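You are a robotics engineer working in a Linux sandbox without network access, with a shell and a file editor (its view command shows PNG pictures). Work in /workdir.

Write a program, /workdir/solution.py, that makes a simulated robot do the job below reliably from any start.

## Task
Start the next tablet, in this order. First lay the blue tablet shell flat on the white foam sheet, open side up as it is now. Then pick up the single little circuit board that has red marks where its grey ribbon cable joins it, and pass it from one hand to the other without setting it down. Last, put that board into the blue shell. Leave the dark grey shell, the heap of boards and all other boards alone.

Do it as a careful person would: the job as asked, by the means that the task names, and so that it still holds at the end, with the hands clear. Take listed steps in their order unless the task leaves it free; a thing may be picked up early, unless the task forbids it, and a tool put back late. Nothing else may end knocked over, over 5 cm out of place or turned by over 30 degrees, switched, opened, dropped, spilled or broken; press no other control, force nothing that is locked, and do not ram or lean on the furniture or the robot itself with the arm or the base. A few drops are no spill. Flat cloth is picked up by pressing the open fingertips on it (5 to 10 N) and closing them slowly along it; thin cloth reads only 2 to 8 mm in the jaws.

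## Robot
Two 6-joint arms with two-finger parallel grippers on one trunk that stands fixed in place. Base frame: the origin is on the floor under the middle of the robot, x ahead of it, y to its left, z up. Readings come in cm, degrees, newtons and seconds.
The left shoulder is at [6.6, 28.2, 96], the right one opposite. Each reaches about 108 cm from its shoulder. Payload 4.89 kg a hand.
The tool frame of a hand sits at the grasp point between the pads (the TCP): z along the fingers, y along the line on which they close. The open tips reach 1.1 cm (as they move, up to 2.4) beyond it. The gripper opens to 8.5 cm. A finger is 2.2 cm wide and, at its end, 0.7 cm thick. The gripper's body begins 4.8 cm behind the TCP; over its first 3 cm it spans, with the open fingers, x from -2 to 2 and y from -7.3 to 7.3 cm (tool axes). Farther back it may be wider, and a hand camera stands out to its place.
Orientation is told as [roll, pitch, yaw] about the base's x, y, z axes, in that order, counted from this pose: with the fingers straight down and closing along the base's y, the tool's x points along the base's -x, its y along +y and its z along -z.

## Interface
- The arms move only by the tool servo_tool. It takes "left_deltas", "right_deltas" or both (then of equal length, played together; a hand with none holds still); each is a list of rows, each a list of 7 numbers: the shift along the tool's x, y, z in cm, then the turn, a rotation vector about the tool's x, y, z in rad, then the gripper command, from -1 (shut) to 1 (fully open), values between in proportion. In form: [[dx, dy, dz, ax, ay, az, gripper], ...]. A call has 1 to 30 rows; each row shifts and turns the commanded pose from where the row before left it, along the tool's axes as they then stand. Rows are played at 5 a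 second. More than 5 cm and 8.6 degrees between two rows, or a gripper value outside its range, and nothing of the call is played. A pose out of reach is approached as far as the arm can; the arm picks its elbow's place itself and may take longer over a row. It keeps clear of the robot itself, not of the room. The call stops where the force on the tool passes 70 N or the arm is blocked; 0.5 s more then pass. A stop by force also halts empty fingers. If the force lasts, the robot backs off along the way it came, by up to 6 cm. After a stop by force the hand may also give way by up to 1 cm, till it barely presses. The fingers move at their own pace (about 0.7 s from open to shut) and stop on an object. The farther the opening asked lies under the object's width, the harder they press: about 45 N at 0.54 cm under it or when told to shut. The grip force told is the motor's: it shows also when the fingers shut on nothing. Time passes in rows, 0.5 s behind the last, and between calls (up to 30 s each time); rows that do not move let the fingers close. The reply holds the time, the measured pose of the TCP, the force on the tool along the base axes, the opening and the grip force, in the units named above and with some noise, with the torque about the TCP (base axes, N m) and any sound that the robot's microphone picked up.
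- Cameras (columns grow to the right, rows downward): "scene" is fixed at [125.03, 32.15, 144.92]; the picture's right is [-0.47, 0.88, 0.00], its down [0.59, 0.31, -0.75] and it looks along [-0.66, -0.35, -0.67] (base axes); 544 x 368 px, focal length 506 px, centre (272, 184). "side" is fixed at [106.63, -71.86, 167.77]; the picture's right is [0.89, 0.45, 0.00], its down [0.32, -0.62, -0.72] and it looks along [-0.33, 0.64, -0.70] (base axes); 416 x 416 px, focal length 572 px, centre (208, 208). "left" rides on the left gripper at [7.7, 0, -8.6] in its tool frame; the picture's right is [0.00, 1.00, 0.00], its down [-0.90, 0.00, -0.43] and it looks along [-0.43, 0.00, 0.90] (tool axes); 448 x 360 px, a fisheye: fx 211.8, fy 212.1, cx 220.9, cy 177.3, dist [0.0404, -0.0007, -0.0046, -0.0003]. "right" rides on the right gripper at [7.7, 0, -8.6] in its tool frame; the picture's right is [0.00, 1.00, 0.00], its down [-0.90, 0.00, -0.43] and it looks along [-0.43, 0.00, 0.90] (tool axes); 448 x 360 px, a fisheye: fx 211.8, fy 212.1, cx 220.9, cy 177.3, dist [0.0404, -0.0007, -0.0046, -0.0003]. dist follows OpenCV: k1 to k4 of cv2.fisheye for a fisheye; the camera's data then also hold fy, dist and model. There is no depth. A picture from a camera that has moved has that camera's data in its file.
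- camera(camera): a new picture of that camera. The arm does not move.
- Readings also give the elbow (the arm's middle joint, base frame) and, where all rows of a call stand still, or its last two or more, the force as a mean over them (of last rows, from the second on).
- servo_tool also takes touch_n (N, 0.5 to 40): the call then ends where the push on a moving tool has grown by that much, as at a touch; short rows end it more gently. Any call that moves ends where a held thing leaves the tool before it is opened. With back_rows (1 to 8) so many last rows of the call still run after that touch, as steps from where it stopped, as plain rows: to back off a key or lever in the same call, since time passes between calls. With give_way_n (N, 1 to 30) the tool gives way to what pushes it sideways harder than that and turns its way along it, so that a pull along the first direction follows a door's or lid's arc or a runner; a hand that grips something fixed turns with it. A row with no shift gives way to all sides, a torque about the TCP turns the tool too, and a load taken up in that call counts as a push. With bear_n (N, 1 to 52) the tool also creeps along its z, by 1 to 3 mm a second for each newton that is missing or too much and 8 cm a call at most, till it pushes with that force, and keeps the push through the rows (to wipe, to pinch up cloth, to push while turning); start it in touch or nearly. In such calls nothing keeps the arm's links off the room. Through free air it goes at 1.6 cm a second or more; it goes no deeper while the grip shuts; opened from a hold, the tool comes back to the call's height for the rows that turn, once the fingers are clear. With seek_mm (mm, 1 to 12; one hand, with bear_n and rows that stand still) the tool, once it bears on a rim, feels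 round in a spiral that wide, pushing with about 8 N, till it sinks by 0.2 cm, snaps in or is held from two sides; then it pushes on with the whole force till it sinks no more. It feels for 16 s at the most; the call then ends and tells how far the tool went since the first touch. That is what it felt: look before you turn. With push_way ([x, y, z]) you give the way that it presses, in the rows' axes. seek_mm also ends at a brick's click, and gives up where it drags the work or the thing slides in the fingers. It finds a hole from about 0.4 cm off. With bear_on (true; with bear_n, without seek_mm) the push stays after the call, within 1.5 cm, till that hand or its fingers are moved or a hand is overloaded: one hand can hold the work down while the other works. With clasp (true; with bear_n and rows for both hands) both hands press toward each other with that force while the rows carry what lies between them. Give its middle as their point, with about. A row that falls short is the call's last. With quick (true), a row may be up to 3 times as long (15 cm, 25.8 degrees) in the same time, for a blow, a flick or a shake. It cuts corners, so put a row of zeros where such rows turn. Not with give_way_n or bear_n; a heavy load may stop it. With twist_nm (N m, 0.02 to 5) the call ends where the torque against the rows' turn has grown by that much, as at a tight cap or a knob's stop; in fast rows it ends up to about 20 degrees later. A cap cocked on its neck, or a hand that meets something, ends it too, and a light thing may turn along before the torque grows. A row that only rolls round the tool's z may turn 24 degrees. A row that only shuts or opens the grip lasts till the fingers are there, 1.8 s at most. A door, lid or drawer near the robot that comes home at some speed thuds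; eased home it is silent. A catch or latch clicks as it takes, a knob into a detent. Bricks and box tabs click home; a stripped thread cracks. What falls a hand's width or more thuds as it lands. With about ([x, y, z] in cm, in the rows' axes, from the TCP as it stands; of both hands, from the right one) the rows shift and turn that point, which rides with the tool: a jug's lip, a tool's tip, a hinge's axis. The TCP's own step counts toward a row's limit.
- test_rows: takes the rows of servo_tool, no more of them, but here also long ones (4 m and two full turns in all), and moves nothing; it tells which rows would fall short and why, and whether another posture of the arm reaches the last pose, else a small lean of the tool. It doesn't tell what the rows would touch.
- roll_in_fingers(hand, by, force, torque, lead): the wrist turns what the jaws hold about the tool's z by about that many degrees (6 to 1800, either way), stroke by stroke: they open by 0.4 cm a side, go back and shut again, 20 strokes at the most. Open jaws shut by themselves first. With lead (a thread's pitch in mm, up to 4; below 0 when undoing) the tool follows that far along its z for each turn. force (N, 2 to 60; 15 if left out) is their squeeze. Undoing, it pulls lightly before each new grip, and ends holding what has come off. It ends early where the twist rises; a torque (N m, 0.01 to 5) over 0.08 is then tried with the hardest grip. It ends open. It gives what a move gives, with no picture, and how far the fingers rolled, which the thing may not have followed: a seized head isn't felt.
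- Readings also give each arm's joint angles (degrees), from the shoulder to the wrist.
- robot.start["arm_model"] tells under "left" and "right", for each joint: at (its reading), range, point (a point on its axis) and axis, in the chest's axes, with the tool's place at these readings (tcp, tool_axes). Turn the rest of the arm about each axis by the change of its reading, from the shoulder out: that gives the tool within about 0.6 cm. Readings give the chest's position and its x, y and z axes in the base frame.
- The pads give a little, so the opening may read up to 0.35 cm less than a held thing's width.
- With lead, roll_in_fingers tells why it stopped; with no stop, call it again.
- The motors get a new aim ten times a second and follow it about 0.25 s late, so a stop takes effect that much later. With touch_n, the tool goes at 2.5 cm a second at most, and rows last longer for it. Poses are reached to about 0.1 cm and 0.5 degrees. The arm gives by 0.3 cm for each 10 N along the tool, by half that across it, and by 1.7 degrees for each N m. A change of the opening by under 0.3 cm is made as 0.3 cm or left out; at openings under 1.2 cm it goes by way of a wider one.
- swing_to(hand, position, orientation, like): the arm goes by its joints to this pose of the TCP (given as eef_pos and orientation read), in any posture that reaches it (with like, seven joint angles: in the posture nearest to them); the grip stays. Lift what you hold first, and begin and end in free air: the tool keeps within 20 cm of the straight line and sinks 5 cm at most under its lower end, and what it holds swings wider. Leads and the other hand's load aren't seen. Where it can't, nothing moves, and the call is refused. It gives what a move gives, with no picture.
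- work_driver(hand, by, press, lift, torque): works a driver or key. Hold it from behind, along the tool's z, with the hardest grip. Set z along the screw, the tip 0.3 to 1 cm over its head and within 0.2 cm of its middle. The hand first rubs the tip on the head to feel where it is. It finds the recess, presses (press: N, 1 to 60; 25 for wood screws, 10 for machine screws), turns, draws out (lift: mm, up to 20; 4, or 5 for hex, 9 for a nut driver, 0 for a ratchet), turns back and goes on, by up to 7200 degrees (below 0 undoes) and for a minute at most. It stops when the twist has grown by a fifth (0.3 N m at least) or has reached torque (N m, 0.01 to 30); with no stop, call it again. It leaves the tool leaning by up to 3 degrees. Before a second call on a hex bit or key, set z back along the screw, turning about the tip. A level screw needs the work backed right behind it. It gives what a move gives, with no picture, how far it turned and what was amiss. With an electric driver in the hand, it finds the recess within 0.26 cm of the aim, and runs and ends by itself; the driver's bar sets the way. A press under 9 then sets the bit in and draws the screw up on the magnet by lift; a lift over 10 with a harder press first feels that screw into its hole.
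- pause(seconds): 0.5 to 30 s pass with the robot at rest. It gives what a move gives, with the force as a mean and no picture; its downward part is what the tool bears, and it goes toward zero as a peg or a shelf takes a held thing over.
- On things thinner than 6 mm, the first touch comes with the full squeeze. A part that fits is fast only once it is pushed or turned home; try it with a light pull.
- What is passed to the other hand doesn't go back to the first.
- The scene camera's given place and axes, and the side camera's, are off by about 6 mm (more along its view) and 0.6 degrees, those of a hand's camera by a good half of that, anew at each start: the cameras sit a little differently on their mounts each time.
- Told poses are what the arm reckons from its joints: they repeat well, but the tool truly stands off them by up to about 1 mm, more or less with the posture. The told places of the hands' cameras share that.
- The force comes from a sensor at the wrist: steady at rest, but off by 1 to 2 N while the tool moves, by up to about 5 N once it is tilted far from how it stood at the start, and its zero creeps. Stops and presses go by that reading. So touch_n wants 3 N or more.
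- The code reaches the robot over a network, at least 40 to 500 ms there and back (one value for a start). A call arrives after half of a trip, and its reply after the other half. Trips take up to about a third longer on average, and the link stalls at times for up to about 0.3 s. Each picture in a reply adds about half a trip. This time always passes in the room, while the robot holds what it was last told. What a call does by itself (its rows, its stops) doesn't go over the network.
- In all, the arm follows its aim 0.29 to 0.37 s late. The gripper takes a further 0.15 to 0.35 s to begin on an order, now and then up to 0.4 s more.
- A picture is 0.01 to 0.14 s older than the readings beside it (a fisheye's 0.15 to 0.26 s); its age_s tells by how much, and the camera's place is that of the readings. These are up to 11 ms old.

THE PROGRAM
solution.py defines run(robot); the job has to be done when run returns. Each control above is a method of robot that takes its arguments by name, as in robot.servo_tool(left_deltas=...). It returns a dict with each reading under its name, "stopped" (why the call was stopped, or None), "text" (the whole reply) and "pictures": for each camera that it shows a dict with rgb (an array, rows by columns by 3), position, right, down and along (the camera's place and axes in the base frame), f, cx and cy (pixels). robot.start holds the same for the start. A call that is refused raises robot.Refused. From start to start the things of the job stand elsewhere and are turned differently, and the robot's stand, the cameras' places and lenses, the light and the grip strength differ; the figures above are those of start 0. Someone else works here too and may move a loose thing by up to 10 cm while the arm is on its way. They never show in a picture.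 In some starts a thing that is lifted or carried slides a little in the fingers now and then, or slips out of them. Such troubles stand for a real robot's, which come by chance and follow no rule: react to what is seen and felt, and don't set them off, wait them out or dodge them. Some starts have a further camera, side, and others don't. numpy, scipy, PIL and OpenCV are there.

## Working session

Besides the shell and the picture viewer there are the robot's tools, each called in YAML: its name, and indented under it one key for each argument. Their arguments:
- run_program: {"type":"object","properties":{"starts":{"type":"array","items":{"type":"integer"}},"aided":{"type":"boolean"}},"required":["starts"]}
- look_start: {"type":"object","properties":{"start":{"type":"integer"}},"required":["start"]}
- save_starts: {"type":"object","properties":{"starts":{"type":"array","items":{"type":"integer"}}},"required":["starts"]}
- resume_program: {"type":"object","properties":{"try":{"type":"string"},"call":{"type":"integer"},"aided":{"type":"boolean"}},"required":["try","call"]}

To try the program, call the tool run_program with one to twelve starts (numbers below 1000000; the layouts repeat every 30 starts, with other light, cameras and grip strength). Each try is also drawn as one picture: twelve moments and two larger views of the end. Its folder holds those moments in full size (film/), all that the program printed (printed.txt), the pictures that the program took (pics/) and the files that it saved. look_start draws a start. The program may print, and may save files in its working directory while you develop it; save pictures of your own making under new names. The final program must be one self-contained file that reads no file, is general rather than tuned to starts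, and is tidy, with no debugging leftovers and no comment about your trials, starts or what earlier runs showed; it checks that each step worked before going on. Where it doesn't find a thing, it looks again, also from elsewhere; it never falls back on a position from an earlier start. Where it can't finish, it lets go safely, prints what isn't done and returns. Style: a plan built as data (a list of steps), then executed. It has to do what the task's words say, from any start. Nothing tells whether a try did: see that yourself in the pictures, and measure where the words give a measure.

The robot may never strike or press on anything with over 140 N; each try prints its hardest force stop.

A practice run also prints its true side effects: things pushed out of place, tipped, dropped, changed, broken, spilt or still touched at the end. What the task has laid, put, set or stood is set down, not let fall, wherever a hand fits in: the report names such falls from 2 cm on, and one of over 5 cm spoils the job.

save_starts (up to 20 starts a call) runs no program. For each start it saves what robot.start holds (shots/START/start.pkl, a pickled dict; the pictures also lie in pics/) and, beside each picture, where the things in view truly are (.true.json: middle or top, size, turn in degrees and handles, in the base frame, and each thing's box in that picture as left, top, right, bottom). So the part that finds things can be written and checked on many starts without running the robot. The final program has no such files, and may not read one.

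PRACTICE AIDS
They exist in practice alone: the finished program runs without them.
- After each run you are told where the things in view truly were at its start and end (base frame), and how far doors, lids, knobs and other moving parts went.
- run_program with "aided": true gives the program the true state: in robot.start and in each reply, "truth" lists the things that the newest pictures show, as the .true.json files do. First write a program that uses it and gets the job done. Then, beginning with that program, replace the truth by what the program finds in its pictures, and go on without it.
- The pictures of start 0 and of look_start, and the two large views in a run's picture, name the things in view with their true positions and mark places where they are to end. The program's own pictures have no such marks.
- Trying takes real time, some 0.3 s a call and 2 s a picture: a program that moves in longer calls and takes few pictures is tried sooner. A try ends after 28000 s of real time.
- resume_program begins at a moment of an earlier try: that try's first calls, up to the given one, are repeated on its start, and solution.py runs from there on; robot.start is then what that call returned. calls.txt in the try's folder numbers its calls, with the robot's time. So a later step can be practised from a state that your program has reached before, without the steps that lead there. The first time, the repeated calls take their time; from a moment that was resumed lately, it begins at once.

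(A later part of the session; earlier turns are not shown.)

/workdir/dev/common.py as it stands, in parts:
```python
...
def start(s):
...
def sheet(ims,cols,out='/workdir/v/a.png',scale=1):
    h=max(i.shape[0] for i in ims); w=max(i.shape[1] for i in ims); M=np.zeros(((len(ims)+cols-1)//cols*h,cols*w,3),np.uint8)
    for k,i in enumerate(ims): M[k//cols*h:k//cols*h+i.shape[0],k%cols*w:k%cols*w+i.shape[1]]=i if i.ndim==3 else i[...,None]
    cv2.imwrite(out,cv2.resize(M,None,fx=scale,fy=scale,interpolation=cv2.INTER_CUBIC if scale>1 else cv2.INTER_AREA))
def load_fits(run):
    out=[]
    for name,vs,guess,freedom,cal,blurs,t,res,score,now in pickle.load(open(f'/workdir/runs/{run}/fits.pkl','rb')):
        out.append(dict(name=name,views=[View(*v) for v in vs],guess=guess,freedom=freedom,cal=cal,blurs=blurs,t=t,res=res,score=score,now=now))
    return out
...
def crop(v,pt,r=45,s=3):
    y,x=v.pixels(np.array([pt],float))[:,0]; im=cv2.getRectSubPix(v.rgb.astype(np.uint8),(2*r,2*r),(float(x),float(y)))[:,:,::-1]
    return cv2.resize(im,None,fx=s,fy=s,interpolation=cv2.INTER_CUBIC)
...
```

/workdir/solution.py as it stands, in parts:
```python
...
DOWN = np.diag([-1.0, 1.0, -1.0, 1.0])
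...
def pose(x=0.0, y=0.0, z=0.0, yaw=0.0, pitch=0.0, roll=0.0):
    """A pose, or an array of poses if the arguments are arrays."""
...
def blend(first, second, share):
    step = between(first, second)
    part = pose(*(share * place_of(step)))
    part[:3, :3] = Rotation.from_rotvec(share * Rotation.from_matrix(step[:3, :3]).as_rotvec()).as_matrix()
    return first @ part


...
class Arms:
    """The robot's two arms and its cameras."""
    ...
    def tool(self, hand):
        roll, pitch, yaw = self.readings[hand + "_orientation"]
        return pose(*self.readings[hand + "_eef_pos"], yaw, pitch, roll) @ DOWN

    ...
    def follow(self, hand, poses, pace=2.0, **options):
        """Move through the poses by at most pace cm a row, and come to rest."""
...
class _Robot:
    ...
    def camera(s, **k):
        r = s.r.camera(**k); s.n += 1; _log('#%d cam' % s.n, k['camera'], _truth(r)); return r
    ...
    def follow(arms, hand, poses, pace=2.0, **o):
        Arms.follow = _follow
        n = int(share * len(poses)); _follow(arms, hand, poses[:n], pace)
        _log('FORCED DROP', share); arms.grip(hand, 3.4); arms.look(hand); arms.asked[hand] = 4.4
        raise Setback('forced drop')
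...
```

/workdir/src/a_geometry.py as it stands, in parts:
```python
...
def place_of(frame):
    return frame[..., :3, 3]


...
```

run_program:
  starts: [26,28,22,29]
  aided: true

```text
start 26: the program ran to its end; ended at 906 s after 414 calls; force stops 0; side effects: none; picture: runs/018_start26/film.png
truly, at the start (base frame, cm): tablet shell middle [74.0, 11.4, 76.4], turned 12.0 degrees; foam sheet middle [102.1, -8.3, 76.0], its own corners [[86.8, 1.4, 76.1], [88.9, -17.3, 76.1], [117.4, -18.0, 75.8], [115.3, 0.8, 75.8]], 100% lying open; returned board middle [77.0, -11.0, 79.4], turned 90.0 degrees; screw shaker middle [74.0, 33.5, 77.5], turned -70.0 degrees; ribbon cable middle [77.0, -6.4, 79.2], turned to 2.0 degrees (shut 0.0, open 120.0); sponge middle [77.0, -11.0, 77.6]; earth cord middle [75.8, -19.7, 76.2]; ribbon cable middle [77.0, 0.1, 78.5], turned to 8.3 degrees (shut 0.0, open 120.0); emergency stop middle [98.1, 41.5, 84.6], slid to 0.0 (shut 0.0, open 0.6); strap snap middle [85.2, -18.2, 77.0], turned 134.0 degrees; belt stop button middle [97.5, 49.7, 82.2], slid to -0.0 (shut 0.0, open 0.4); wrist strap middle [87.8, -20.9, 77.1], its own corners [[85.4, -18.7, 76.1], [85.7, -18.4, 76.1], [85.7, -18.4, 78.2], [85.5, -18.7, 78.2]], 17% lying open; belt start button middle [97.5, 54.7, 82.2], slid to -0.0 (shut 0.0, open 0.4); ribbon cable middle [85.4, -33.8, 77.5], turned to -8.6 degrees (shut 0.0, open 120.0); ribbon cable middle [82.4, -37.6, 76.7], turned to -0.7 degrees (shut 0.0, open 120.0); ribbon cable middle [83.6, -35.8, 76.1], turned to -0.9 degrees (shut 0.0, open 120.0)
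truly, at the end (base frame, cm): tablet shell middle [102.2, -8.3, 76.5], turned -90.0 degrees; foam sheet middle [102.1, -8.3, 76.0], its own corners [[86.8, 1.4, 76.1], [88.9, -17.3, 76.1], [117.4, -18.0, 75.8], [115.3, 0.8, 75.8]], 100% lying open; returned board middle [96.5, -8.9, 76.5], turned 23.0 degrees; screw shaker middle [74.0, 33.5, 77.5], turned -70.0 degrees; tweezers middle [76.8, -52.4, 96.9], turned -56.0 degrees; earth cord middle [75.8, -19.7, 76.2]; sponge middle [76.3, -11.8, 77.6]; cover tray middle [79.0, -58.2, 94.4], turned 91.0 degrees
truly, parts that move: ribbon cable turns from 0 (shut) to 120 (open) degrees: 2 at the start, 2 to 2.1 on the way, 2.1 at the end; ribbon cable turns from 0 (shut) to 120 (open) degrees: 8.3 at the start, 8.3 to 8.8 on the way, 8.8 at the end; emergency stop slides from 0 (shut) to 6 (open) mm: 0 at the start, 0 to 0 on the way, 0 at the end; belt stop button slides from 0 (shut) to 4 (open) mm: -0 at the start, -0 to -0 on the way, -0 at the end; belt start button slides from 0 (shut) to 4 (open) mm: -0 at the start, -0 to -0 on the way, -0 at the end; ribbon cable turns from 0 (shut) to 120 (open) degrees: -8.6 at the start, -8.6 to -8.6 on the way, -8.6 at the end; ribbon cable turns from 0 (shut) to 120 (open) degrees: -0.7 at the start, -0.7 to -0.7 on the way, -0.7 at the end; ribbon cable turns from 0 (shut) to 120 (open) degrees: -0.9 at the start, -0.9 to -0.9 on the way, -0.9 at the end
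Trying to lay the shell on the foam: the right arm stopped: stopped in row 10 (right hand): the held thing left the tool; the commanded pose is now the measured one.
Trying to lay the shell on the foam: the right arm stopped: stopped in row 8 (right hand): the held thing left the tool; the commanded pose is now the measured one.
Trying to pass the board to the other hand: forced drop.
Trying to pass the board to the other hand: forced drop.
Trying to fetch the board, if it has fallen: the board is not where it was expected.
Trying to fetch the board, if it has fallen: the board is not in the fingers.
Trying to pass the board to the other hand: the right arm stopped: stopped in row 11 (right hand): the held thing left the tool; the commanded pose is now the measured one.
Done: the shell lies on the foam, and the board, passed from hand to hand, lies in the shell.

start 28: the program ran to its end; ended at 1273 s after 528 calls; force stops 0; side effects: sponge was pushed out of place; picture: runs/018_start28/film.png
truly, at the start (base frame, cm): tablet shell middle [79.1, 12.2, 76.4], turned 93.0 degrees; foam sheet middle [97.1, -13.3, 76.0], its own corners [[81.8, -3.6, 76.1], [83.9, -22.3, 76.1], [112.4, -23.0, 75.8], [110.3, -4.2, 75.8]], 100% lying open; returned board middle [72.0, -16.0, 79.4], turned 90.0 degrees; screw shaker middle [69.0, 28.5, 77.5], turned -70.0 degrees; ribbon cable middle [72.0, -11.4, 79.2], turned to 2.0 degrees (shut 0.0, open 120.0); earth cord middle [70.8, -24.7, 76.2]; sponge middle [72.0, -16.0, 77.6]; ribbon cable middle [72.0, -4.9, 78.5], turned to 8.3 degrees (shut 0.0, open 120.0); tweezer leg middle [71.5, -57.4, 96.9], turned to -0.0 degrees (shut 0.0, open 3.0); tweezers middle [71.8, -57.4, 96.9], turned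 -56.0 degrees; strap snap middle [80.2, -23.2, 77.0], turned 134.0 degrees; emergency stop middle [93.1, 36.5, 84.6], slid to 0.0 (shut 0.0, open 0.6); wrist strap middle [82.8, -25.9, 77.1], its own corners [[80.4, -23.7, 76.1], [80.7, -23.4, 76.1], [80.7, -23.4, 78.2], [80.5, -23.7, 78.2]], 17% lying open
truly, at the end (base frame, cm): tablet shell middle [102.7, -10.6, 76.6], turned 92.0 degrees; foam sheet middle [97.2, -13.2, 76.0], its own corners [[81.9, -3.4, 76.1], [83.9, -22.2, 76.1], [112.4, -23.0, 75.8], [110.4, -4.2, 75.8]], 100% lying open; screw shaker middle [69.0, 28.5, 77.5], turned -70.0 degrees; earth cord middle [70.8, -24.7, 76.2]; tweezers middle [71.8, -57.4, 96.9], turned -56.0 degrees; strap snap middle [80.2, -23.2, 77.0], turned 134.0 degrees; ribbon cable middle [77.4, -42.6, 76.7], turned to -0.7 degrees (shut 0.0, open 120.0); ribbon cable middle [80.4, -38.8, 77.5], turned to -8.6 degrees (shut 0.0, open 120.0); wrist strap middle [82.8, -25.9, 77.1], its own corners [[80.4, -23.7, 76.1], [80.7, -23.4, 76.1], [80.7, -23.4, 78.2], [80.5, -23.7, 78.2]], 17% lying open; ribbon cable middle [78.6, -40.8, 76.1], turned to -0.9 degrees (shut 0.0, open 120.0); ribbon cable middle [77.2, -43.6, 76.1], turned to -0.4 degrees (shut 0.0, open 120.0); sponge middle [82.2, -14.3, 77.7]; ribbon cable middle [79.1, -42.9, 76.8], turned to -3.1 degrees (shut 0.0, open 120.0); ribbon cable middle [78.7, -43.8, 76.8], turned to -2.8 degrees (shut 0.0, open 120.0)
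truly, parts that move: ribbon cable turns from 0 (shut) to 120 (open) degrees: 2 at the start, 2 to 2 on the way, 2 at the end; ribbon cable turns from 0 (shut) to 120 (open) degrees: 8.3 at the start, 8.3 to 8.7 on the way, 8.7 at the end; tweezer leg turns from 0 (shut) to 3 (open) degrees: -0 at the start, -0 to -0 on the way, -0 at the end; emergency stop slides from 0 (shut) to 6 (open) mm: 0 at the start, 0 to 0 on the way, 0 at the end; ribbon cable turns from 0 (shut) to 120 (open) degrees: -0.7 at the start, -0.7 to -0.7 on the way, -0.7 at the end; ribbon cable turns from 0 (shut) to 120 (open) degrees: -8.6 at the start, -8.6 to -8.6 on the way, -8.6 at the end; ribbon cable turns from 0 (shut) to 120 (open) degrees: -0.9 at the start, -0.9 to -0.9 on the way, -0.9 at the end; belt stop button slides from 0 (shut) to 4 (open) mm: -0 at the start, -0 to -0 on the way, -0 at the end
Trying to pass the board to the other hand: forced drop.
Trying to fetch the board, if it has fallen: the board is not where it was expected.
Trying to fetch the board, if it has fallen: the board is not where it was expected.
Trying to pass the board to the other hand: forced drop.
Trying to pass the board to the other hand: forced drop.
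Trying to fetch the board, if it has fallen: the right arm stopped: stopped in row 7 (right hand): the held thing left the tool; the commanded pose is now the measured one.
Trying to check the result and clear the hands: the blue shell is not where it was expected.
Trying to lay the shell on the foam: the foam sheet is not where it was expected.
Trying to find the blue shell: the foam sheet is not where it was expected.
Trying to find the blue shell: the foam sheet is not where it was expected.
Trying to find the blue shell: the foam sheet is not where it was expected.
Trying to find the blue shell: the foam sheet is not where it was expected.
Trying to find the blue shell: the foam sheet is not where it was expected.
Trying to find the blue shell: the foam sheet is not where it was expected.
Trying to find the blue shell: the foam sheet is not where it was expected.
Trying to find the blue shell: the foam sheet is not where it was expected.
Trying to find the blue shell: the foam sheet is not where it was expected.
Trying to find the blue shell: the foam sheet is not where it was expected.
Not done: find the blue shell; lay the shell on the foam; fetch the board, if it has fallen; pick up the board; pass the board to the other hand; put the board into the shell; check the result and clear the hands.

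start 22: the program ran to its end; ended at 938 s after 365 calls; force stops 0; side effects: none; picture: runs/018_start22/film.png
truly, at the start (base frame, cm): tablet shell middle [65.6, 3.9, 76.4], turned 11.0 degrees; foam sheet middle [92.1, -13.3, 76.0], its own corners [[76.8, -3.6, 76.1], [78.9, -22.3, 76.1], [107.4, -23.0, 75.8], [105.3, -4.2, 75.8]], 100% lying open; returned board middle [67.0, -16.0, 79.4], turned 90.0 degrees; screw shaker middle [64.0, 28.5, 77.5], turned -70.0 degrees; steel bracket middle [69.9, -52.4, 96.6], turned -115.0 degrees; earth cord middle [65.8, -24.7, 76.2]; sponge middle [67.0, -16.0, 77.6]; ribbon cable middle [67.0, -11.4, 79.2], turned to 2.0 degrees (shut 0.0, open 120.0); emergency stop middle [88.1, 36.5, 84.6], slid to 0.0 (shut 0.0, open 0.6); tweezer leg middle [66.5, -57.4, 96.9], turned to -0.0 degrees (shut 0.0, open 3.0); tweezers middle [66.8, -57.4, 96.9], turned -56.0 degrees; strap snap middle [75.2, -23.2, 77.0], turned 134.0 degrees; wrist strap middle [77.8, -25.9, 77.1], its own corners [[75.4, -23.7, 76.1], [75.7, -23.4, 76.1], [75.7, -23.4, 78.2], [75.5, -23.7, 78.2]], 17% lying open; ribbon cable middle [67.0, -4.9, 78.5], turned to 8.3 degrees (shut 0.0, open 120.0); ribbon cable middle [75.4, -38.8, 77.5], turned to -8.6 degrees (shut 0.0, open 120.0); belt stop button middle [87.5, 44.7, 82.2], slid to -0.0 (shut 0.0, open 0.4)
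truly, at the end (base frame, cm): tablet shell middle [91.8, -13.8, 76.5], turned 91.0 degrees; foam sheet middle [92.1, -13.3, 76.0], its own corners [[76.8, -3.6, 76.1], [78.9, -22.4, 76.1], [107.4, -22.9, 75.8], [105.3, -4.2, 75.8]], 100% lying open; returned board middle [87.1, -14.9, 76.5], turned 16.0 degrees; charging board middle [53.4, -53.0, 90.4], turned -1.0 degrees; ribbon cable middle [58.0, -53.1, 90.3], turned to 0.6 degrees (shut 0.0, open 120.0); earth cord middle [65.8, -24.7, 76.2]; screw shaker middle [64.0, 28.5, 77.5], turned -70.0 degrees; sponge middle [66.8, -16.3, 77.6]; ribbon cable middle [64.6, -53.2, 90.2], turned to -0.6 degrees (shut 0.0, open 120.0); tweezer leg middle [65.8, -59.3, 96.9], turned to -0.0 degrees (shut 0.0, open 3.0); strap snap middle [75.2, -23.2, 77.0], turned 134.0 degrees; tweezers middle [66.2, -59.3, 96.9], turned -53.0 degrees; wrist strap middle [77.8, -25.9, 77.1], its own corners [[75.4, -23.7, 76.1], [75.7, -23.4, 76.1], [75.7, -23.4, 78.2], [75.5, -23.7, 78.2]], 17% lying open; ribbon cable middle [75.4, -38.8, 77.5], turned to -8.6 degrees (shut 0.0, open 120.0); ribbon cable middle [72.4, -42.6, 76.7], turned to -0.7 degrees (shut 0.0, open 120.0); ribbon cable middle [73.6, -40.8, 76.1], turned to -0.9 degrees (shut 0.0, open 120.0)
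truly, parts that move: ribbon cable turns from 0 (shut) to 120 (open) degrees: 2 at the start, 2 to 2.1 on the way, 2.1 at the end; emergency stop slides from 0 (shut) to 6 (open) mm: 0 at the start, 0 to 0 on the way, 0 at the end; tweezer leg turns from 0 (shut) to 3 (open) degrees: -0 at the start, -0 to -0 on the way, -0 at the end; ribbon cable turns from 0 (shut) to 120 (open) degrees: 8.3 at the start, 8.3 to 8.7 on the way, 8.7 at the end; ribbon cable turns from 0 (shut) to 120 (open) degrees: -8.6 at the start, -8.6 to -8.6 on the way, -8.6 at the end; belt stop button slides from 0 (shut) to 4 (open) mm: -0 at the start, -0 to -0 on the way, -0 at the end; belt start button slides from 0 (shut) to 4 (open) mm: -0 at the start, -0 to -0 on the way, -0 at the end; belt speed dial turns from 0 (shut) to 90 (open) degrees: 0 at the start, 0 to 0 on the way, 0 at the end
Trying to pass the board to the other hand: forced drop.
Trying to fetch the board, if it has fallen: the board is not where it was expected.
Trying to fetch the board, if it has fallen: the board is not where it was expected.
Trying to pass the board to the other hand: forced drop.
Trying to pass the board to the other hand: forced drop.
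Done: the shell lies on the foam, and the board, passed from hand to hand, lies in the shell.

start 29: the program ran to its end; ended at 732 s after 330 calls; force stops 0; side effects: none; picture: runs/018_start29/film.png
truly, at the start (base frame, cm): tablet shell middle [69.9, 8.3, 76.4], turned 168.0 degrees; foam sheet middle [97.1, -8.3, 76.0], its own corners [[81.8, 1.4, 76.1], [83.9, -17.3, 76.1], [112.4, -18.0, 75.8], [110.3, 0.8, 75.8]], 100% lying open; returned board middle [72.0, -11.0, 79.4], turned 90.0 degrees; earth cord middle [70.8, -19.7, 76.2]; steel bracket middle [74.9, -47.4, 96.6], turned -115.0 degrees; sponge middle [72.0, -11.0, 77.6]; strap snap middle [80.2, -18.2, 77.0], turned 134.0 degrees; ribbon cable middle [72.0, -6.4, 79.2], turned to 2.0 degrees (shut 0.0, open 120.0); wrist strap middle [82.8, -20.9, 77.1], its own corners [[80.4, -18.7, 76.1], [80.7, -18.4, 76.1], [80.7, -18.4, 78.2], [80.5, -18.7, 78.2]], 17% lying open; ribbon cable middle [80.4, -33.8, 77.5], turned to -8.6 degrees (shut 0.0, open 120.0); ribbon cable middle [77.4, -37.6, 76.7], turned to -0.7 degrees (shut 0.0, open 120.0); screw shaker middle [69.0, 33.5, 77.5], turned -70.0 degrees; ribbon cable middle [78.6, -35.8, 76.1], turned to -0.9 degrees (shut 0.0, open 120.0); ribbon cable middle [81.9, -33.9, 76.2], turned to 0.5 degrees (shut 0.0, open 120.0); ribbon cable middle [79.1, -37.9, 76.8], turned to -3.1 degrees (shut 0.0, open 120.0); tweezer leg middle [71.5, -52.4, 96.9], turned to -0.0 degrees (shut 0.0, open 3.0)
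truly, at the end (base frame, cm): tablet shell middle [97.0, -8.4, 76.5], turned 89.0 degrees; foam sheet middle [97.0, -8.2, 76.0], its own corners [[82.0, 1.7, 76.1], [83.6, -17.0, 76.1], [112.1, -18.2, 75.8], [110.5, 0.5, 75.8]], 100% lying open; returned board middle [92.7, -9.4, 76.5], turned 13.0 degrees; steel bracket middle [74.9, -47.4, 96.6], turned -115.0 degrees; screw shaker middle [69.0, 33.5, 77.5], turned -70.0 degrees; tweezer leg middle [71.5, -52.4, 96.9], turned to -0.0 degrees (shut 0.0, open 3.0); tweezers middle [71.8, -52.4, 96.9], turned -56.0 degrees; earth cord middle [70.8, -19.7, 76.2]; sponge middle [71.9, -10.9, 77.6]; ribbon cable middle [77.4, -37.6, 76.7], turned to -0.7 degrees (shut 0.0, open 120.0); cover tray middle [74.0, -58.2, 94.4], turned 91.0 degrees; ribbon cable middle [77.2, -38.6, 76.1], turned to -0.4 degrees (shut 0.0, open 120.0); ribbon cable middle [80.4, -33.8, 77.5], turned to -8.6 degrees (shut 0.0, open 120.0); strap snap middle [80.2, -18.2, 77.0], turned 134.0 degrees; ribbon cable middle [78.6, -35.8, 76.1], turned to -0.9 degrees (shut 0.0, open 120.0); ribbon cable middle [79.1, -37.9, 76.8], turned to -3.1 degrees (shut 0.0, open 120.0)
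truly, parts that move: ribbon cable turns from 0 (shut) to 120 (open) degrees: 2 at the start, 2 to 2 on the way, 2 at the end; ribbon cable turns from 0 (shut) to 120 (open) degrees: -8.6 at the start, -8.6 to -8.6 on the way, -8.6 at the end; ribbon cable turns from 0 (shut) to 120 (open) degrees: -0.7 at the start, -0.7 to -0.7 on the way, -0.7 at the end; ribbon cable turns from 0 (shut) to 120 (open) degrees: -0.9 at the start, -0.9 to -0.9 on the way, -0.9 at the end; ribbon cable turns from 0 (shut) to 120 (open) degrees: 0.5 at the start, 0.5 to 0.5 on the way, 0.5 at the end; ribbon cable turns from 0 (shut) to 120 (open) degrees: -3.1 at the start, -3.1 to -3.1 on the way, -3.1 at the end; tweezer leg turns from 0 (shut) to 3 (open) degrees: -0 at the start, -0 to -0 on the way, -0 at the end; ribbon cable turns from 0 (shut) to 120 (open) degrees: 8.3 at the start, 8.3 to 8.7 on the way, 8.7 at the end
Trying to pass the board to the other hand: forced drop.
Trying to fetch the board, if it has fallen: the board is not where it was expected.
Trying to pass the board to the other hand: forced drop.
Trying to pass the board to the other hand: forced drop.
Done: the shell lies on the foam, and the board, passed from hand to hand, lies in the shell.
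```

```bash
cd /workdir && dev/rec 018_start28 170 | head -60; dev/lg 018_start28 250 | grep -n "sponge(\|shell(" | sed -E 's/^([0-9]+): *([0-9.]+) (#[0-9]+ [a-z]+).*(shell|sponge)\(/\2 \3 \4(/' | cut -c1-150 | tail -50
```

```text
 146.9 FORCED DROP 0.2
 149.2    board([76.0 -15.6 78.1] 87.0 60 [76.0 80.2])
 149.2 !!! Setback('forced drop')
 157.0 marked 1 [ 75.82 -15.48 78.14 86.2 4.64 59.78] 0.65 ('ERR' ([-0.18 0.12 0.04]) 60)
 177.1 marked 4 [ 75.83 -15.49 78.31 86.2 4.25 59.98] 0.70 ('ERR' ([-0.17 0.11 0.21]) 60)
 204.8 GRASP right True [36] w 2.6 bite 0.58 up [-0.07 0.86 0.5 ]
 210.0 !!! Setback('the board is not where it was expected')
 212.1 marked 1 [ 76.02 -15.43 77.54 84.92 6.83 58.18] 0.64 ('ERR' ([ 0.02 0.17 -0.56]) 60)
 232.3 marked 4 [ 75.84 -15.47 78.27 86.02 5.44 59.24] 0.70 ('ERR' ([-0.16 0.13 0.17]) 60)
 272.4 GRASP right True [36 38] w 2.6 bite 0.95 up [-0.09 0.86 0.51]
 277.6 !!! Setback('the board is not where it was expected')
 279.7 marked 1 [ 76.14 -15.34 76.87 85.59 5.57 58.2 ] 0.62 ('ERR' ([ 0.14 0.26 -1.23]) 60)
 300.2 marked 4 [ 75.82 -15.47 78.33 86.14 4.9 59.66] 0.74 ('ERR' ([-0.18 0.13 0.23]) 60)
 336.1 GRASP right True [36 38 32] w 2.6 bite 0.96 up [-0.08 0.96 0.26]
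 384.7 marked 1 [ 71.32 -16.54 79.3 52.5 1.96 -2.04] 0.92 ('ERR' ([ 0.02 0.16 -0.1 ]) 0)
 402.9 marked 4 [ 71.21 -16.55 79.54 52.78 1.67 -0. ] 0.89 ('ERR' ([-0.09 0.15 0.14]) 0)
 438.6 GRASP right False [36 38] w 2.6 bite 0.60 up [-0. -0. 1.]
 459.8 FORCED DROP 0.75
 462.1    board([87.6 -14.4 76.8] 29.0 7 [76.4 77.2])
 462.1 !!! Setback('forced drop')
 468.8 marked 1 [ 87.4 -14.4 77.27 29.15 8.8 2.36] 0.89 ('ERR' ([-0.2  0.  0.47]) 7)
 489.1 marked 4 [ 87.51 -14.31 76.99 29.12 6.74 3.27] 0.89 ('ERR' ([-0.09 0.09 0.19]) 7)
 517.5 GRASP right True [36 38 4] w 4.4 bite 0.24 up [-0.37 0.05 0.93]
 566.2 marked 1 [ 71.25 -16.63 79.42 45.35 2.86 -1.57] 0.91 ('ERR' ([-0.05 0.07 0.02]) 0)
 584.6 marked 4 [ 71.23 -16.61 79.53 45.73 1.32 -0.2 ] 0.90 ('ERR' ([-0.07 0.09 0.13]) 0)
 619.7 GRASP right False [36 38] w 2.6 bite 0.60 up [-0. -0. 1.]
 640.0 FORCED DROP 0.3
 642.0    board([78.2 -15.6 76.2] 39.0 0 [76.0 76.3])
 642.0 !!! Setback('forced drop')
 649.2 marked 1 [ 78.11 -15.43 75.89 39.51 -2.4 -1.22] 0.91 ('ERR' ([-0.09 0.17 -0.31]) 0)
 670.4 marked 4 [ 78.08 -15.47 76.32 39.5 0.48 -0.38] 0.90 ('ERR' ([-0.12 0.13 0.12]) 0)
 698.2 GRASP right True [36 38 0] w 4.4 bite 0.11 up [-0.43 -0.01 0.9 ]
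 730.6 !!! Setback('the right arm stopped: STOP7 held thing left the tool; the commanded pose is now the measured one')
 738.6 marked 1 [ 71.05 -16.25 79.41 20.18 3. -6.04] 0.90 ('ERR' ([-0.05 0.15 0.01]) 0)
 758.5 marked 4 [ 71.02 -16.28 79.52 21.3 2.36 -0.24] 0.90 ('ERR' ([-0.08 0.12 0.12]) 0)
 793.1 GRASP right False [36 38] w 2.6 bite 0.60 up [-0. -0. 1.]
 869.5 !!! Setback('the blue shell is not where it was expected')
 943.7 !!! Setback('the foam sheet is not where it was expected')
 976.5 !!! Setback('the foam sheet is not where it was expected')
1004.6 !!! Setback('the foam sheet is not where it was expected')
1037.8 !!! Setback('the foam sheet is not where it was expected')
1067.6 !!! Setback('the foam sheet is not where it was expected')
1099.7 !!! Setback('the foam sheet is not where it was expected')
1127.8 !!! Setback('the foam sheet is not where it was expected')
1161.0 !!! Setback('the foam sheet is not where it was expected')
1190.4 !!! Setback('the foam sheet is not where it was expected')
1222.2 !!! Setback('the foam sheet is not where it was expected')
1250.3 !!! Setback('the foam sheet is not where it was expected')
1: 0.0 start shell([79.1 12.2 76.4] 93.0 0 [76.0 76.7]) foam([97.1 -13.3 76.0]) board([72.0 -16.0 79.4] 90.0 0 [79.2 79.5]) shaker([69.0 28.5 77.5] -7
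91.5 #37 right shell([79.1 12.2 76.4] 93.0 0 [76.0 76.8])
94.0 #38 right shell([79.2 12.4 76.4] 92.0 0 [76.0 76.8])
98.3 #39 right shell([86.5 7.5 79.7] 92.0 2 [79.1 80.3])
106.1 #41 right shell([96.3 -11.3 79.6] 90.0 4 [78.6 80.6])
107.9 #42 right shell([97.2 -13.3 79.6] 90.0 4 [78.7 80.6])
110.9 #44 right shell([97.2 -13.4 78.0] 90.0 4 [76.9 79.0])
114.7 #45 right shell([97.1 -13.4 76.5] 90.0 0 [76.2 76.9])
116.2 #46 right shell([97.1 -13.4 76.6] 90.0 0 [76.2 77.0])
118.5 #47 right shell([97.1 -13.4 76.5] 90.0 0 [76.2 76.9])
141.7 #58 right sponge([72.0 -16.0 77.7])
144.8 #59 right sponge([72.0 -16.0 77.6])
356.8 #151 right sponge([72.1 -15.9 77.7])
361.8 #152 right sponge([72.0 -16.0 77.6])
373.8 #156 right sponge([72.1 -16.0 77.6])
376.3 #157 right sponge([71.9 -16.0 77.7])
378.2 #158 right sponge([71.8 -16.0 77.6])
452.7 #189 right sponge([71.9 -16.0 77.7])
455.6 #190 right sponge([71.8 -16.0 77.6])
538.6 #224 right shell([97.0 -13.0 76.5] 89.0 0 [76.2 76.9]) board([87.7 -14.3 76.6] 30.0 3 [76.3 76.8])
553.1 #228 right sponge([71.7 -16.0 77.6])
556.8 #230 right sponge([71.5 -15.8 77.8])
558.7 #231 right sponge([71.5 -16.0 77.6])
634.6 #261 right sponge([71.5 -16.1 77.7])
637.5 #262 right sponge([71.5 -16.0 77.6])
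810.6 #332 right sponge([71.2 -16.2 77.9])
815.8 #333 right sponge([82.5 -14.5 77.8])
817.3 #334 right shell([105.8 -13.8 76.4] 79.0 1 [75.9 77.0]) board([92.5 -14.5 81.3] 13.0 41 [79.5 83.0])
822.6 #335 left shell([105.9 -13.8 76.4] 79.0 1 [75.7 77.1]) board([92.5 -14.5 81.2] 13.0 42 [79.4 83.0])
832.7 #342 left shell([105.8 -13.8 76.4] 79.0 1 [75.7 77.1])
847.9 #347 left shell([106.1 -13.9 76.5] 79.0 0 [76.1 76.9]) board([92.5 -13.9 81.4] 8.0 36 [79.8 83.0])
851.2 #348 left shell([106.3 -13.8 76.6] 78.0 0 [76.1 77.1]) foam([97.2 -13.2 76.0]) board([92.7 -13.8 78.8] 5.0 69 [76.6 81.0])
852.7 #349 left shell([106.3 -13.8 76.5] 78.0 0 [76.2 76.9]) board([92.6 -13.8 78.8] 4.0 69 [76.6 81.1])
854.1 #350 left shell([106.4 -13.8 76.4] 78.0 1 [75.7 77.0]) foam([97.2 -13.2 76.1]) board([92.5 -13.8 78.8] 3.0 70 [76.5 81.1])
918.0 #376 right shell([106.5 -13.7 76.4] 77.0 1 [75.7 77.0])
920.5 #377 right shell([102.3 -14.0 76.6] 77.0 2 [75.7 77.6])
922.3 #378 right shell([102.4 -14.1 79.5] 76.0 4 [78.3 80.7])
925.9 #380 right shell([97.5 -13.4 79.7] 88.0 3 [78.8 80.6])
928.9 #382 right sponge([82.3 -14.4 77.7])
932.4 #383 right sponge([82.2 -14.4 77.8])
933.9 #384 right sponge([82.2 -14.3 77.7])
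936.3 #385 right shell([97.5 -12.7 76.6] 88.0 2 [75.9 77.3]) board([90.8 -15.6 76.3] 92.0 3 [76.0 76.6])
938.2 #386 right shell([100.9 -11.3 76.6] 90.0 2 [75.8 77.4]) board([94.4 -14.5 76.3] 95.0 1 [76.1 76.5])
940.0 #387 right shell([102.7 -10.6 76.6] 92.0 2 [75.7 77.5]) board([96.3 -14.0 76.3] 100.0 0 [76.2 76.5])
```

View /workdir/runs/018_start28/film.png

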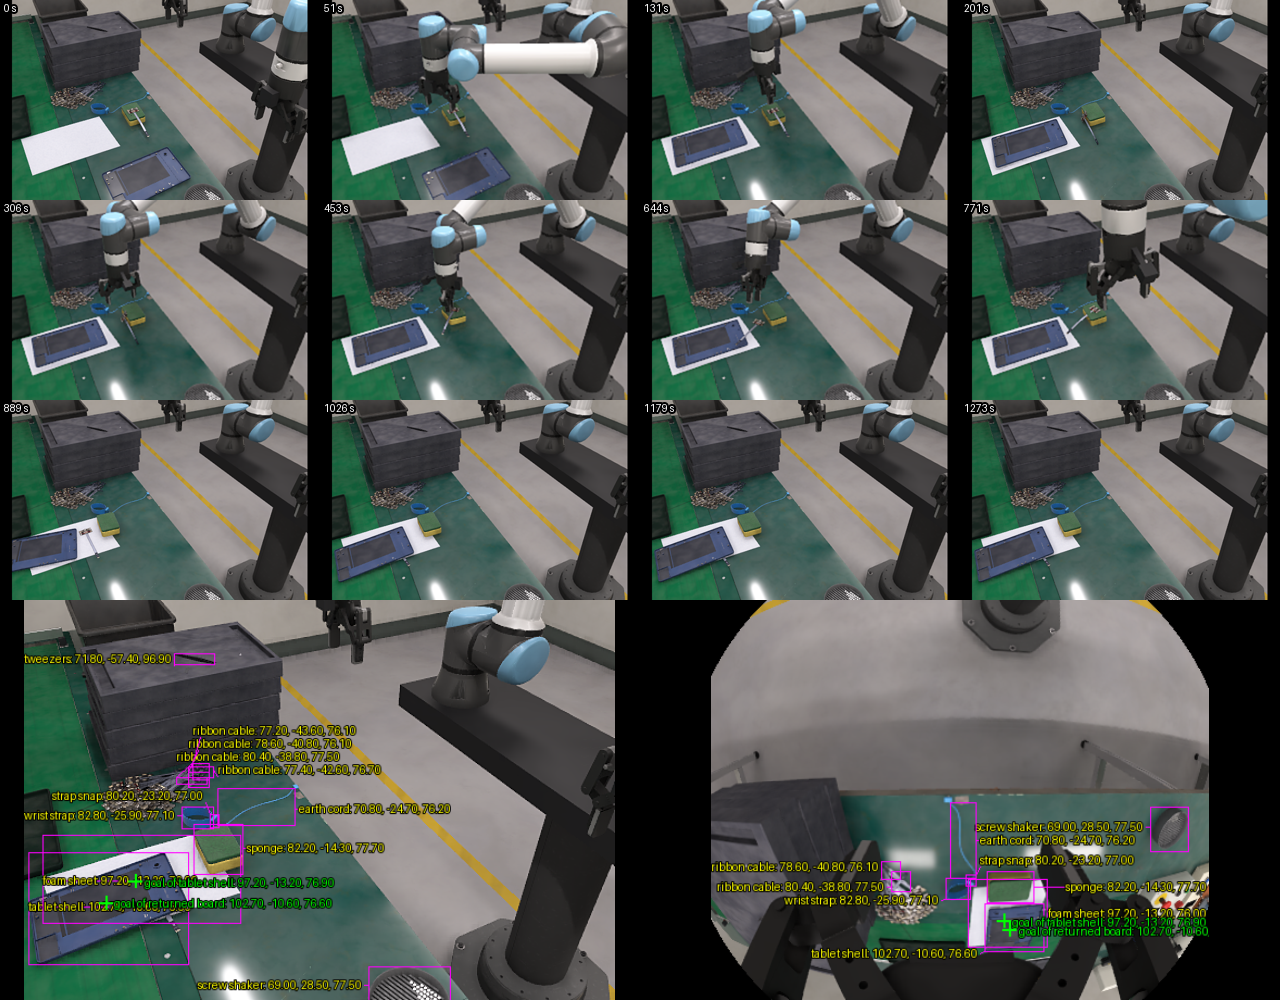

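```bash
cd /workdir && dev/lg 018_start28 230 | awk '$1>698 && $1<731 || $1>792 && $1<856' | sed 's/ERR.*//' | cut -c1-215; for s in 26 22 29; do echo == $s; dev/lg 018_start$s 230 | grep -B3 "not where it was\|not in the fingers" | grep "fit\|GRASP\|!!!" | cut -c1-170; done
```

```text
 698.2 #287 right 11 [77.27 -14.19 90.36] [-0.1 0.1 21.4] F-0.5 o 8.51 
 698.2 fit SPONGE 1 [ 71.43 -15.9 79.2 90.27 0. 0. ] score 0.96 seen 1.00 
 698.2 GRASP right True [36 38 0] w 4.4 bite 0.11 up [-0.43 -0.01 0.9 ]
 705.1 #289 right 26 [78.13 -15.41 84.47] [0.0 25.0 -140.7] F-0.5 o 7.79 
 705.1 fit BOARD_FACE 1 [ 78.02 -15.56 76.32 38.76 0.48 -0.39] score 0.89 seen 1.00 
 708.8 #291 right 10 t8 [78.13 -15.49 80.51] [0.0 25.0 -141.1] F-0.7 o 5.51 
 708.8 fit BOARD_FACE 1 [ 77.99 -15.57 76.32 37.65 0.47 -0.4 ] score 0.82 seen 1.00 
 711.3 #293 right 4 t8 [78.03 -15.54 79.32] [0.0 25.0 -142.5] F-0.5 o 5.51 
 714.2 #294 right 11 t4 [78.03 -15.53 78.26] [0.0 24.9 -142.5] F0.3 o 5.51 STOP10 force on the t 
 715.7 #295 right 2 [78.04 -15.54 78.32] [0.0 25.0 -142.5] F-0.4 o 5.51 
 719.1 #296 right 9 [78.01 -15.55 78.46] [0.0 25.0 -142.5] F2.1 o 4.39 board([78.1 -15.5 76.2] 39.0 0 [76.0 76.3])
 723.3 #297 right 15 [77.4 -16.05 83.05] [-0.6 47.5 -142.8] F-1.3 o 4.39 board([78.2 -15.5 80.9] 38.0 21 [80.3 81.6])
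 726.5 #298 right 11 [70.06 -16.42 83.22] [-0.6 47.4 -160.6] F-1.1 o 4.39 board([71.0 -16.1 81.1] 20.0 21 [80.5 81.7])
 728.8 #299 right 8 [70.67 -16.15 82.5] [-0.4 28.2 -160.4] F-1.0 o 3.53 STOP7 held thing left board([71.1 -16.4 79.4] 22.0 0 [79.2 79.5])
 730.6 #300 right 4 [70.68 -16.15 85.49] [-0.4 28.2 -160.4] F-1.1 o 4.52 board([71.1 -16.4 79.4] 21.0 0 [79.2 79.5])
 730.6 !!! Setback('the right arm stopped: STOP7 held thing left the tool; the commanded pose is now the measured one')
 730.6 === find the board with the red marks
 793.1 #323 right 11 [93.16 -9.47 94.4] [-13.9 -6.2 83.2] F-0.4 o 8.51 
 793.1 fit FOAM_BORDER 1 [ 97.02 -13.24 76.05 0.33 0. 0. ] score 0.93 seen 1.00 
 793.1 === pick up the board
 793.1 GRASP right False [36 38] w 2.6 bite 0.60 up [-0. -0. 1.]
 796.6 #325 right 8 [71.69 -18.08 87.16] [0.2 -0.1 111.4] F-0.6 o 6.04 
 796.6 fit BOARD 1 [ 70.98 -16.27 79.5 21.4 0. 0. ] score 0.85 seen 1.00 
 800.3 #327 right 10 t8 [71.7 -18.05 83.04] [0.2 -0.1 111.4] F0.0 o 3.93 
 800.3 fit BOARD 1 [ 70.98 -16.22 79.5 21.3 0. 0. ] score 0.95 seen 0.83 
 802.7 #329 right 4 t8 [71.75 -18.04 82.08] [-0.2 0.3 111.4] F-0.2 o 3.93 
 804.8 #330 right 5 [71.7 -18.02 81.21] [-0.2 -0.4 111.4] F2.4 o 3.93 board([71.1 -16.4 79.3] 21.0 1 [79.2 79.5])
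 807.7 #331 right 4 [71.72 -17.99 81.24] [-0.4 -0.3 111.3] F3.6 o 2.51 board([71.1 -16.4 79.3] 21.0 2 [79.0 79.5])
 810.6 #332 right 9 [71.04 -18.23 82.68] [-22.1 0.1 111.4] F-0.3 o 2.48 board([71.1 -16.4 80.8] 21.0 22 [80.1 81.4]) sponge([71.2 -16.2 77.9])
 810.6 === pass the board to the other hand
 815.8 #333 right 21 [92.62 -16.38 82.21] [-23.6 -17.3 111.4] F0.5 o 2.48 shell([105.7 -13.8 76.4] 79.0 1 [75.8 77.0]) foam([97.1 -13.2 76.0]) board([92.4 -14.4 81.4] 13.0 39 [79.7 83.1]) sponge([82.5 -14.5 77.8])
 817.3 #334 right 2 [92.69 -16.45 82.01] [-23.6 -17.2 111.3] F7.5 o 2.48 shell([105.8 -13.8 76.4] 79.0 1 [75.9 77.0]) board([92.5 -14.5 81.3] 13.0 41 [79.5 83.0])
 822.6 #335 left 21 [87.02 -5.26 91.68] [-32.2 45.0 80.0] F-0.7 o 4.46 shell([105.9 -13.8 76.4] 79.0 1 [75.7 77.1]) board([92.5 -14.5 81.2] 13.0 42 [79.4 83.0])
 825.5 #336 left 9 [89.17 -8.5 85.62] [-32.2 45.0 80.0] F-1.2 o 4.46 board([92.5 -14.4 81.2] 13.0 42 [79.4 83.0])
 825.5 fit BOARD_FACE 2 [ 92.36 -14.42 81.35 12.74 -24.89 34.81] score 0.76 seen 1.00 
 828.8 #339 left 5 [89.89 -11.77 85.36] [-28.7 29.8 87.5] F-0.5 o 4.46 
 828.8 fit BOARD_FACE 2 [ 92.33 -14.47 81.38 12.43 -24.9 33.64] score 0.78 seen 1.00 
 832.7 #342 left 8 t8 [90.99 -13.03 83.43] [-29.5 30.7 86.5] F0.1 o 4.46 shell([105.8 -13.8 76.4] 79.0 1 [75.7 77.1])
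 835.1 #343 left 4 [91.02 -13.02 83.48] [-29.6 30.6 86.5] F2.0 o 2.48 board([92.5 -14.4 81.2] 13.0 42 [79.3 83.0])
 837.8 #344 right 4 [92.63 -16.29 81.84] [-23.6 -17.3 111.4] F-0.8 o 3.96 board([92.4 -14.4 81.2] 13.0 42 [79.4 83.0])
 841.3 #345 right 12 [92.23 -18.95 90.3] [-23.2 -17.0 111.3] F-1.1 o 3.96 
 845.8 #346 right 17 [49.9 -25.98 105.87] [0.1 0.0 0.0] F-0.6 o 8.51 board([92.5 -14.4 81.2] 13.0 43 [79.4 83.0])
 845.8 === put the board into the shell
 847.9 #347 left 5 [91.4 -11.87 83.45] [-30.1 44.6 75.1] F6.9 o 2.48 shell([106.1 -13.9 76.5] 79.0 0 [76.1 76.9]) board([92.5 -13.9 81.4] 8.0 36 [79.8 83.0])
 851.2 #348 left 11 [91.97 -11.66 80.47] [-2.1 50.8 103.3] F13.2 o 2.51 shell([106.3 -13.8 76.6] 78.0 0 [76.1 77.1]) foam([97.2 -13.2 76.0]) board([92.7 -13.8 78.8] 5.0 69 [76.6 81.0])
 852.7 #349 left 25 t4 [91.95 -11.67 80.49] [-1.0 50.4 104.0] F2.1 o 2.51 STOP3 toucho shell([106.3 -13.8 76.5] 78.0 0 [76.2 76.9]) board([92.6 -13.8 78.8] 4.0 69 [76.6 81.1])
 854.1 #350 left 2 [91.93 -11.7 80.51] [-0.5 49.6 104.3] F-0.3 o 2.51 shell([106.4 -13.8 76.4] 78.0 1 [75.7 77.0]) foam([97.2 -13.2 76.1]) board([92.5 -13.8 78.8] 3.0 70 [76.5 81.1])
== 26
 451.8 fit BOARD_FACE 1 [ 81.89 -10.16 77.78 46.18 5.31 48.27] score 0.27 seen 1.00 ERR [ 0.19 0.14 -0.02 0.18 0.49] 
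 453.8 !!! Setback('the board is not where it was expected')
 536.2 !!! Setback('the board is not in the fingers')
== 22
 230.1 fit BOARD_FACE 1 [ 71.8 -14.74 77.73 80.27 2.92 46.61] score 0.34 seen 1.00 ERR [ 0.1 0.36 -0.17 5.27 0.68] 
 232.9 !!! Setback('the board is not where it was expected')
 306.2 fit BOARD_FACE 1 [ 72.07 -14.19 77.53 91.03 -9.29 45.71] score 0.38 seen 1.00 ERR [ 0.37 0.91 -0.37 16.03 0.44] 
 308.9 !!! Setback('the board is not where it was expected')
== 29
 194.4 fit BOARD_FACE 1 [77.13 -9.47 77.85 84.09 -3.79 47.21] score 0.35 seen 1.00 ERR [ 0.33 0.53 -0.05 11.09 0.33] 
 196.5 !!! Setback('the board is not where it was expected')
```

```bash
cd /workdir && cat > dev/t10.py <<'EOF'
exec(open('/workdir/dev/common.py').read())
ims=[]
for s in (28,22,26,29):
    F=load_fits(f'018_start{s}')
    for i,f in enumerate(F):
        if len(f['views'])==1 and f['blurs'][0]==5 and (f['name']=='BOARD_FACE' and f['score']<.45 or s==28 and f['name']=='BOARD' and 790<f['now']<810):
            t=f['t']; print(s,f['now'],'%.2f'%f['score'],(f['res'][:3,3]-t['centre']).round(2),t.get('tilt'),(f['guess'][:3,3]-t['centre']).round(2))
            v=f['views'][0]; ims+= [crop(v,place_of(f['guess']),110,1.2)]
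sheet(ims,5)
EOF
python3 dev/t10.py
```

```text
28 207.5 0.12 [ 1.   -0.16 -1.84] 60 [-0.17  0.11  0.21]
28 275.2 0.18 [ 0.91 -0.02 -1.65] 60 [-0.16  0.13  0.17]
28 796.6 0.85 [-0.12  0.13  0.1 ] 0 [-0.08  0.12  0.1 ]
28 800.3 0.95 [-0.12  0.18  0.1 ] 0 [-0.12  0.13  0.1 ]
22 226.4 0.43 [-0.12  0.11  0.02] 46 [-0.14  0.02  0.04]
22 230.1 0.34 [ 0.1   0.36 -0.17] 46 [-0.12  0.11  0.02]
22 302.2 0.42 [ 0.02  0.32 -0.08] 46 [-0.13  0.05  0.03]
22 306.2 0.38 [ 0.37  0.91 -0.37] 46 [ 0.02  0.32 -0.08]
26 451.8 0.27 [ 0.19  0.14 -0.02] 48 [0.16 0.23 0.06]
29 194.4 0.35 [ 0.33  0.53 -0.05] 47 [0.09 0.05 0.12]
```

View /workdir/v/a.png

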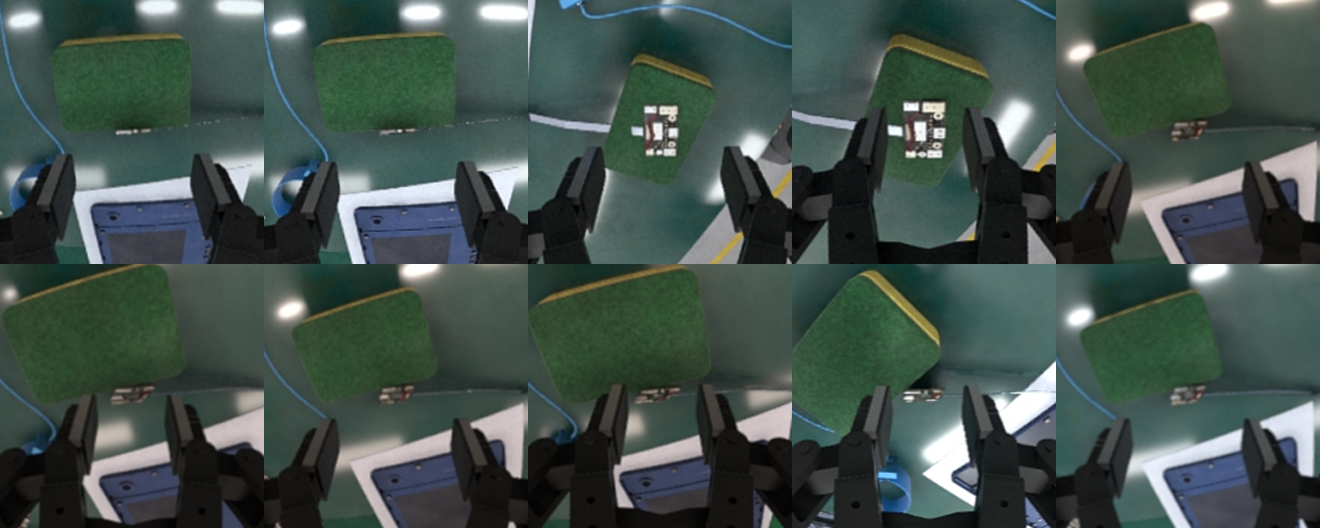

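```bash
cd /workdir && sed -n '329,336p' runs/018_start28/calls.txt | cut -c1-120; cat src/[a-e]_*.py > solution.py; cat >> solution.py <<'EOF'
def run(robot):
    robot.start.setdefault('pictures', {})
    arms = Arms(robot); arms.asked['right'] = 0
    def show():
        r = robot.camera(camera='side'); robot.camera(camera='scene')
        print([(t['name'], t['centre'], t.get('tilt')) for t in r['truth'] if t['name'] in ('sponge', 'tablet shell', 'returned board')], arms.readings['right_wrist_force'])
    show(); start = arms.tool('right'); end = pose(92.62, -16.38, 82.21, 111.4, -17.3, -23.6) @ DOWN
    for share in (0.15, 0.3, 0.5, 0.7, 1):
        arms.follow('right', [blend(start, end, share)], 1.1); show()
EOF
```

```text
329 802.7 s servo_tool
330 804.8 s servo_tool
331 807.7 s servo_tool
332 810.6 s servo_tool
333 815.8 s servo_tool
334 817.3 s servo_tool
335 822.6 s servo_tool
336 825.5 s servo_tool
```

resume_program:
  try: "018_start28"
  call: 332
  aided: true

```text
start 28: the program ran to its end; ended at 828 s after 17 calls; force stops 0; side effects: sponge was pushed out of place; reel board is still touched; picture: runs/019_start28/film.png
truly, at the start (base frame, cm): tablet shell middle [79.1, 12.2, 76.4], turned 93.0 degrees; foam sheet middle [97.1, -13.3, 76.0], its own corners [[81.8, -3.6, 76.1], [83.9, -22.3, 76.1], [112.4, -23.0, 75.8], [110.3, -4.2, 75.8]], 100% lying open; returned board middle [72.0, -16.0, 79.4], turned 90.0 degrees; screw shaker middle [69.0, 28.5, 77.5], turned -70.0 degrees; ribbon cable middle [72.0, -11.4, 79.2], turned to 2.0 degrees (shut 0.0, open 120.0); earth cord middle [70.8, -24.7, 76.2]; sponge middle [72.0, -16.0, 77.6]; ribbon cable middle [72.0, -4.9, 78.5], turned to 8.3 degrees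 (shut 0.0, open 120.0); tweezer leg middle [71.5, -57.4, 96.9], turned to -0.0 degrees (shut 0.0, open 3.0); tweezers middle [71.8, -57.4, 96.9], turned -56.0 degrees; strap snap middle [80.2, -23.2, 77.0], turned 134.0 degrees; emergency stop middle [93.1, 36.5, 84.6], slid to 0.0 (shut 0.0, open 0.6); wrist strap middle [82.8, -25.9, 77.1], its own corners [[80.4, -23.7, 76.1], [80.7, -23.4, 76.1], [80.7, -23.4, 78.2], [80.5, -23.7, 78.2]], 17% lying open
truly, at the end (base frame, cm): tablet shell middle [105.7, -13.8, 76.4], turned 78.0 degrees; foam sheet middle [97.2, -13.2, 76.0], its own corners [[82.0, -3.4, 76.1], [83.8, -22.2, 76.1], [112.3, -23.1, 75.8], [110.5, -4.3, 75.8]], 100% lying open; returned board middle [92.4, -14.2, 81.4], turned 11.0 degrees; ribbon cable middle [92.8, -12.6, 79.0], turned to 120.0 degrees (shut 0.0, open 120.0); ribbon cable middle [95.0, -10.6, 77.6], turned to -120.0 degrees (shut 0.0, open 120.0); sponge middle [85.5, -14.0, 77.8]; wrist strap middle [82.8, -25.9, 77.1], its own corners [[80.4, -23.7, 76.1], [80.7, -23.4, 76.1], [80.7, -23.4, 78.2], [80.5, -23.7, 78.2]], 17% lying open; strap snap middle [80.2, -23.2, 77.0], turned 134.0 degrees; charging board middle [91.9, -33.3, 76.1], turned -128.0 degrees; charging board middle [87.8, -34.3, 76.2], turned -145.0 degrees; charging board middle [92.3, -35.6, 77.3], turned -142.0 degrees; charging board middle [90.7, -35.4, 76.5], turned -138.0 degrees; charging board middle [87.8, -35.8, 76.9], turned -141.0 degrees; charging board middle [94.9, -36.4, 76.3], turned -144.0 degrees; charging board middle [90.1, -36.7, 77.1], turned -148.0 degrees; charging board middle [86.8, -36.2, 77.7], turned -137.0 degrees
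truly, parts that move: ribbon cable turns from 0 (shut) to 120 (open) degrees: 2 at the start, 2 to 2 on the way, 2 at the end; ribbon cable turns from 0 (shut) to 120 (open) degrees: 8.3 at the start, 8.3 to 8.7 on the way, 8.7 at the end; tweezer leg turns from 0 (shut) to 3 (open) degrees: -0 at the start, -0 to -0 on the way, -0 at the end; emergency stop slides from 0 (shut) to 6 (open) mm: 0 at the start, 0 to 0 on the way, 0 at the end; ribbon cable turns from 0 (shut) to 120 (open) degrees: -0.7 at the start, -0.7 to -0.7 on the way, -0.7 at the end; ribbon cable turns from 0 (shut) to 120 (open) degrees: -8.6 at the start, -8.6 to -8.6 on the way, -8.6 at the end; ribbon cable turns from 0 (shut) to 120 (open) degrees: -0.9 at the start, -0.9 to -0.9 on the way, -0.9 at the end; belt stop button slides from 0 (shut) to 4 (open) mm: -0 at the start, -0 to -0 on the way, -0 at the end
[('tablet shell', [97.0, -13.0, 76.5], 0), ('returned board', [71.1, -16.4, 80.8], 22), ('sponge', [71.2, -16.2, 77.9], None)] [0.1, 0.1, -0.3]
[('tablet shell', [97.0, -13.0, 76.5], 0), ('returned board', [74.3, -16.1, 80.9], 23), ('sponge', [73.8, -15.8, 77.8], None)] [-1.1, 0.4, -0.5]
[('tablet shell', [100.3, -13.2, 76.5], 1), ('returned board', [77.6, -15.7, 80.7], 23), ('sponge', [77.0, -15.4, 77.7], None)] [-0.2, 0.5, -0.3]
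[('tablet shell', [101.2, -13.3, 76.5], 1), ('returned board', [81.8, -15.2, 80.8], 24), ('sponge', [81.2, -14.8, 77.7], None)] [-0.5, 0.3, -0.6]
[('tablet shell', [102.1, -13.3, 76.5], 1), ('returned board', [86.1, -14.7, 81.1], 31), ('sponge', [85.1, -14.3, 77.9], None)] [-0.6, -0.2, 0.3]
[('tablet shell', [105.7, -13.8, 76.4], 1), ('returned board', [92.3, -14.2, 81.4], 41), ('sponge', [85.5, -14.0, 77.8], None)] [-1.3, 0.4, 2.2]
```

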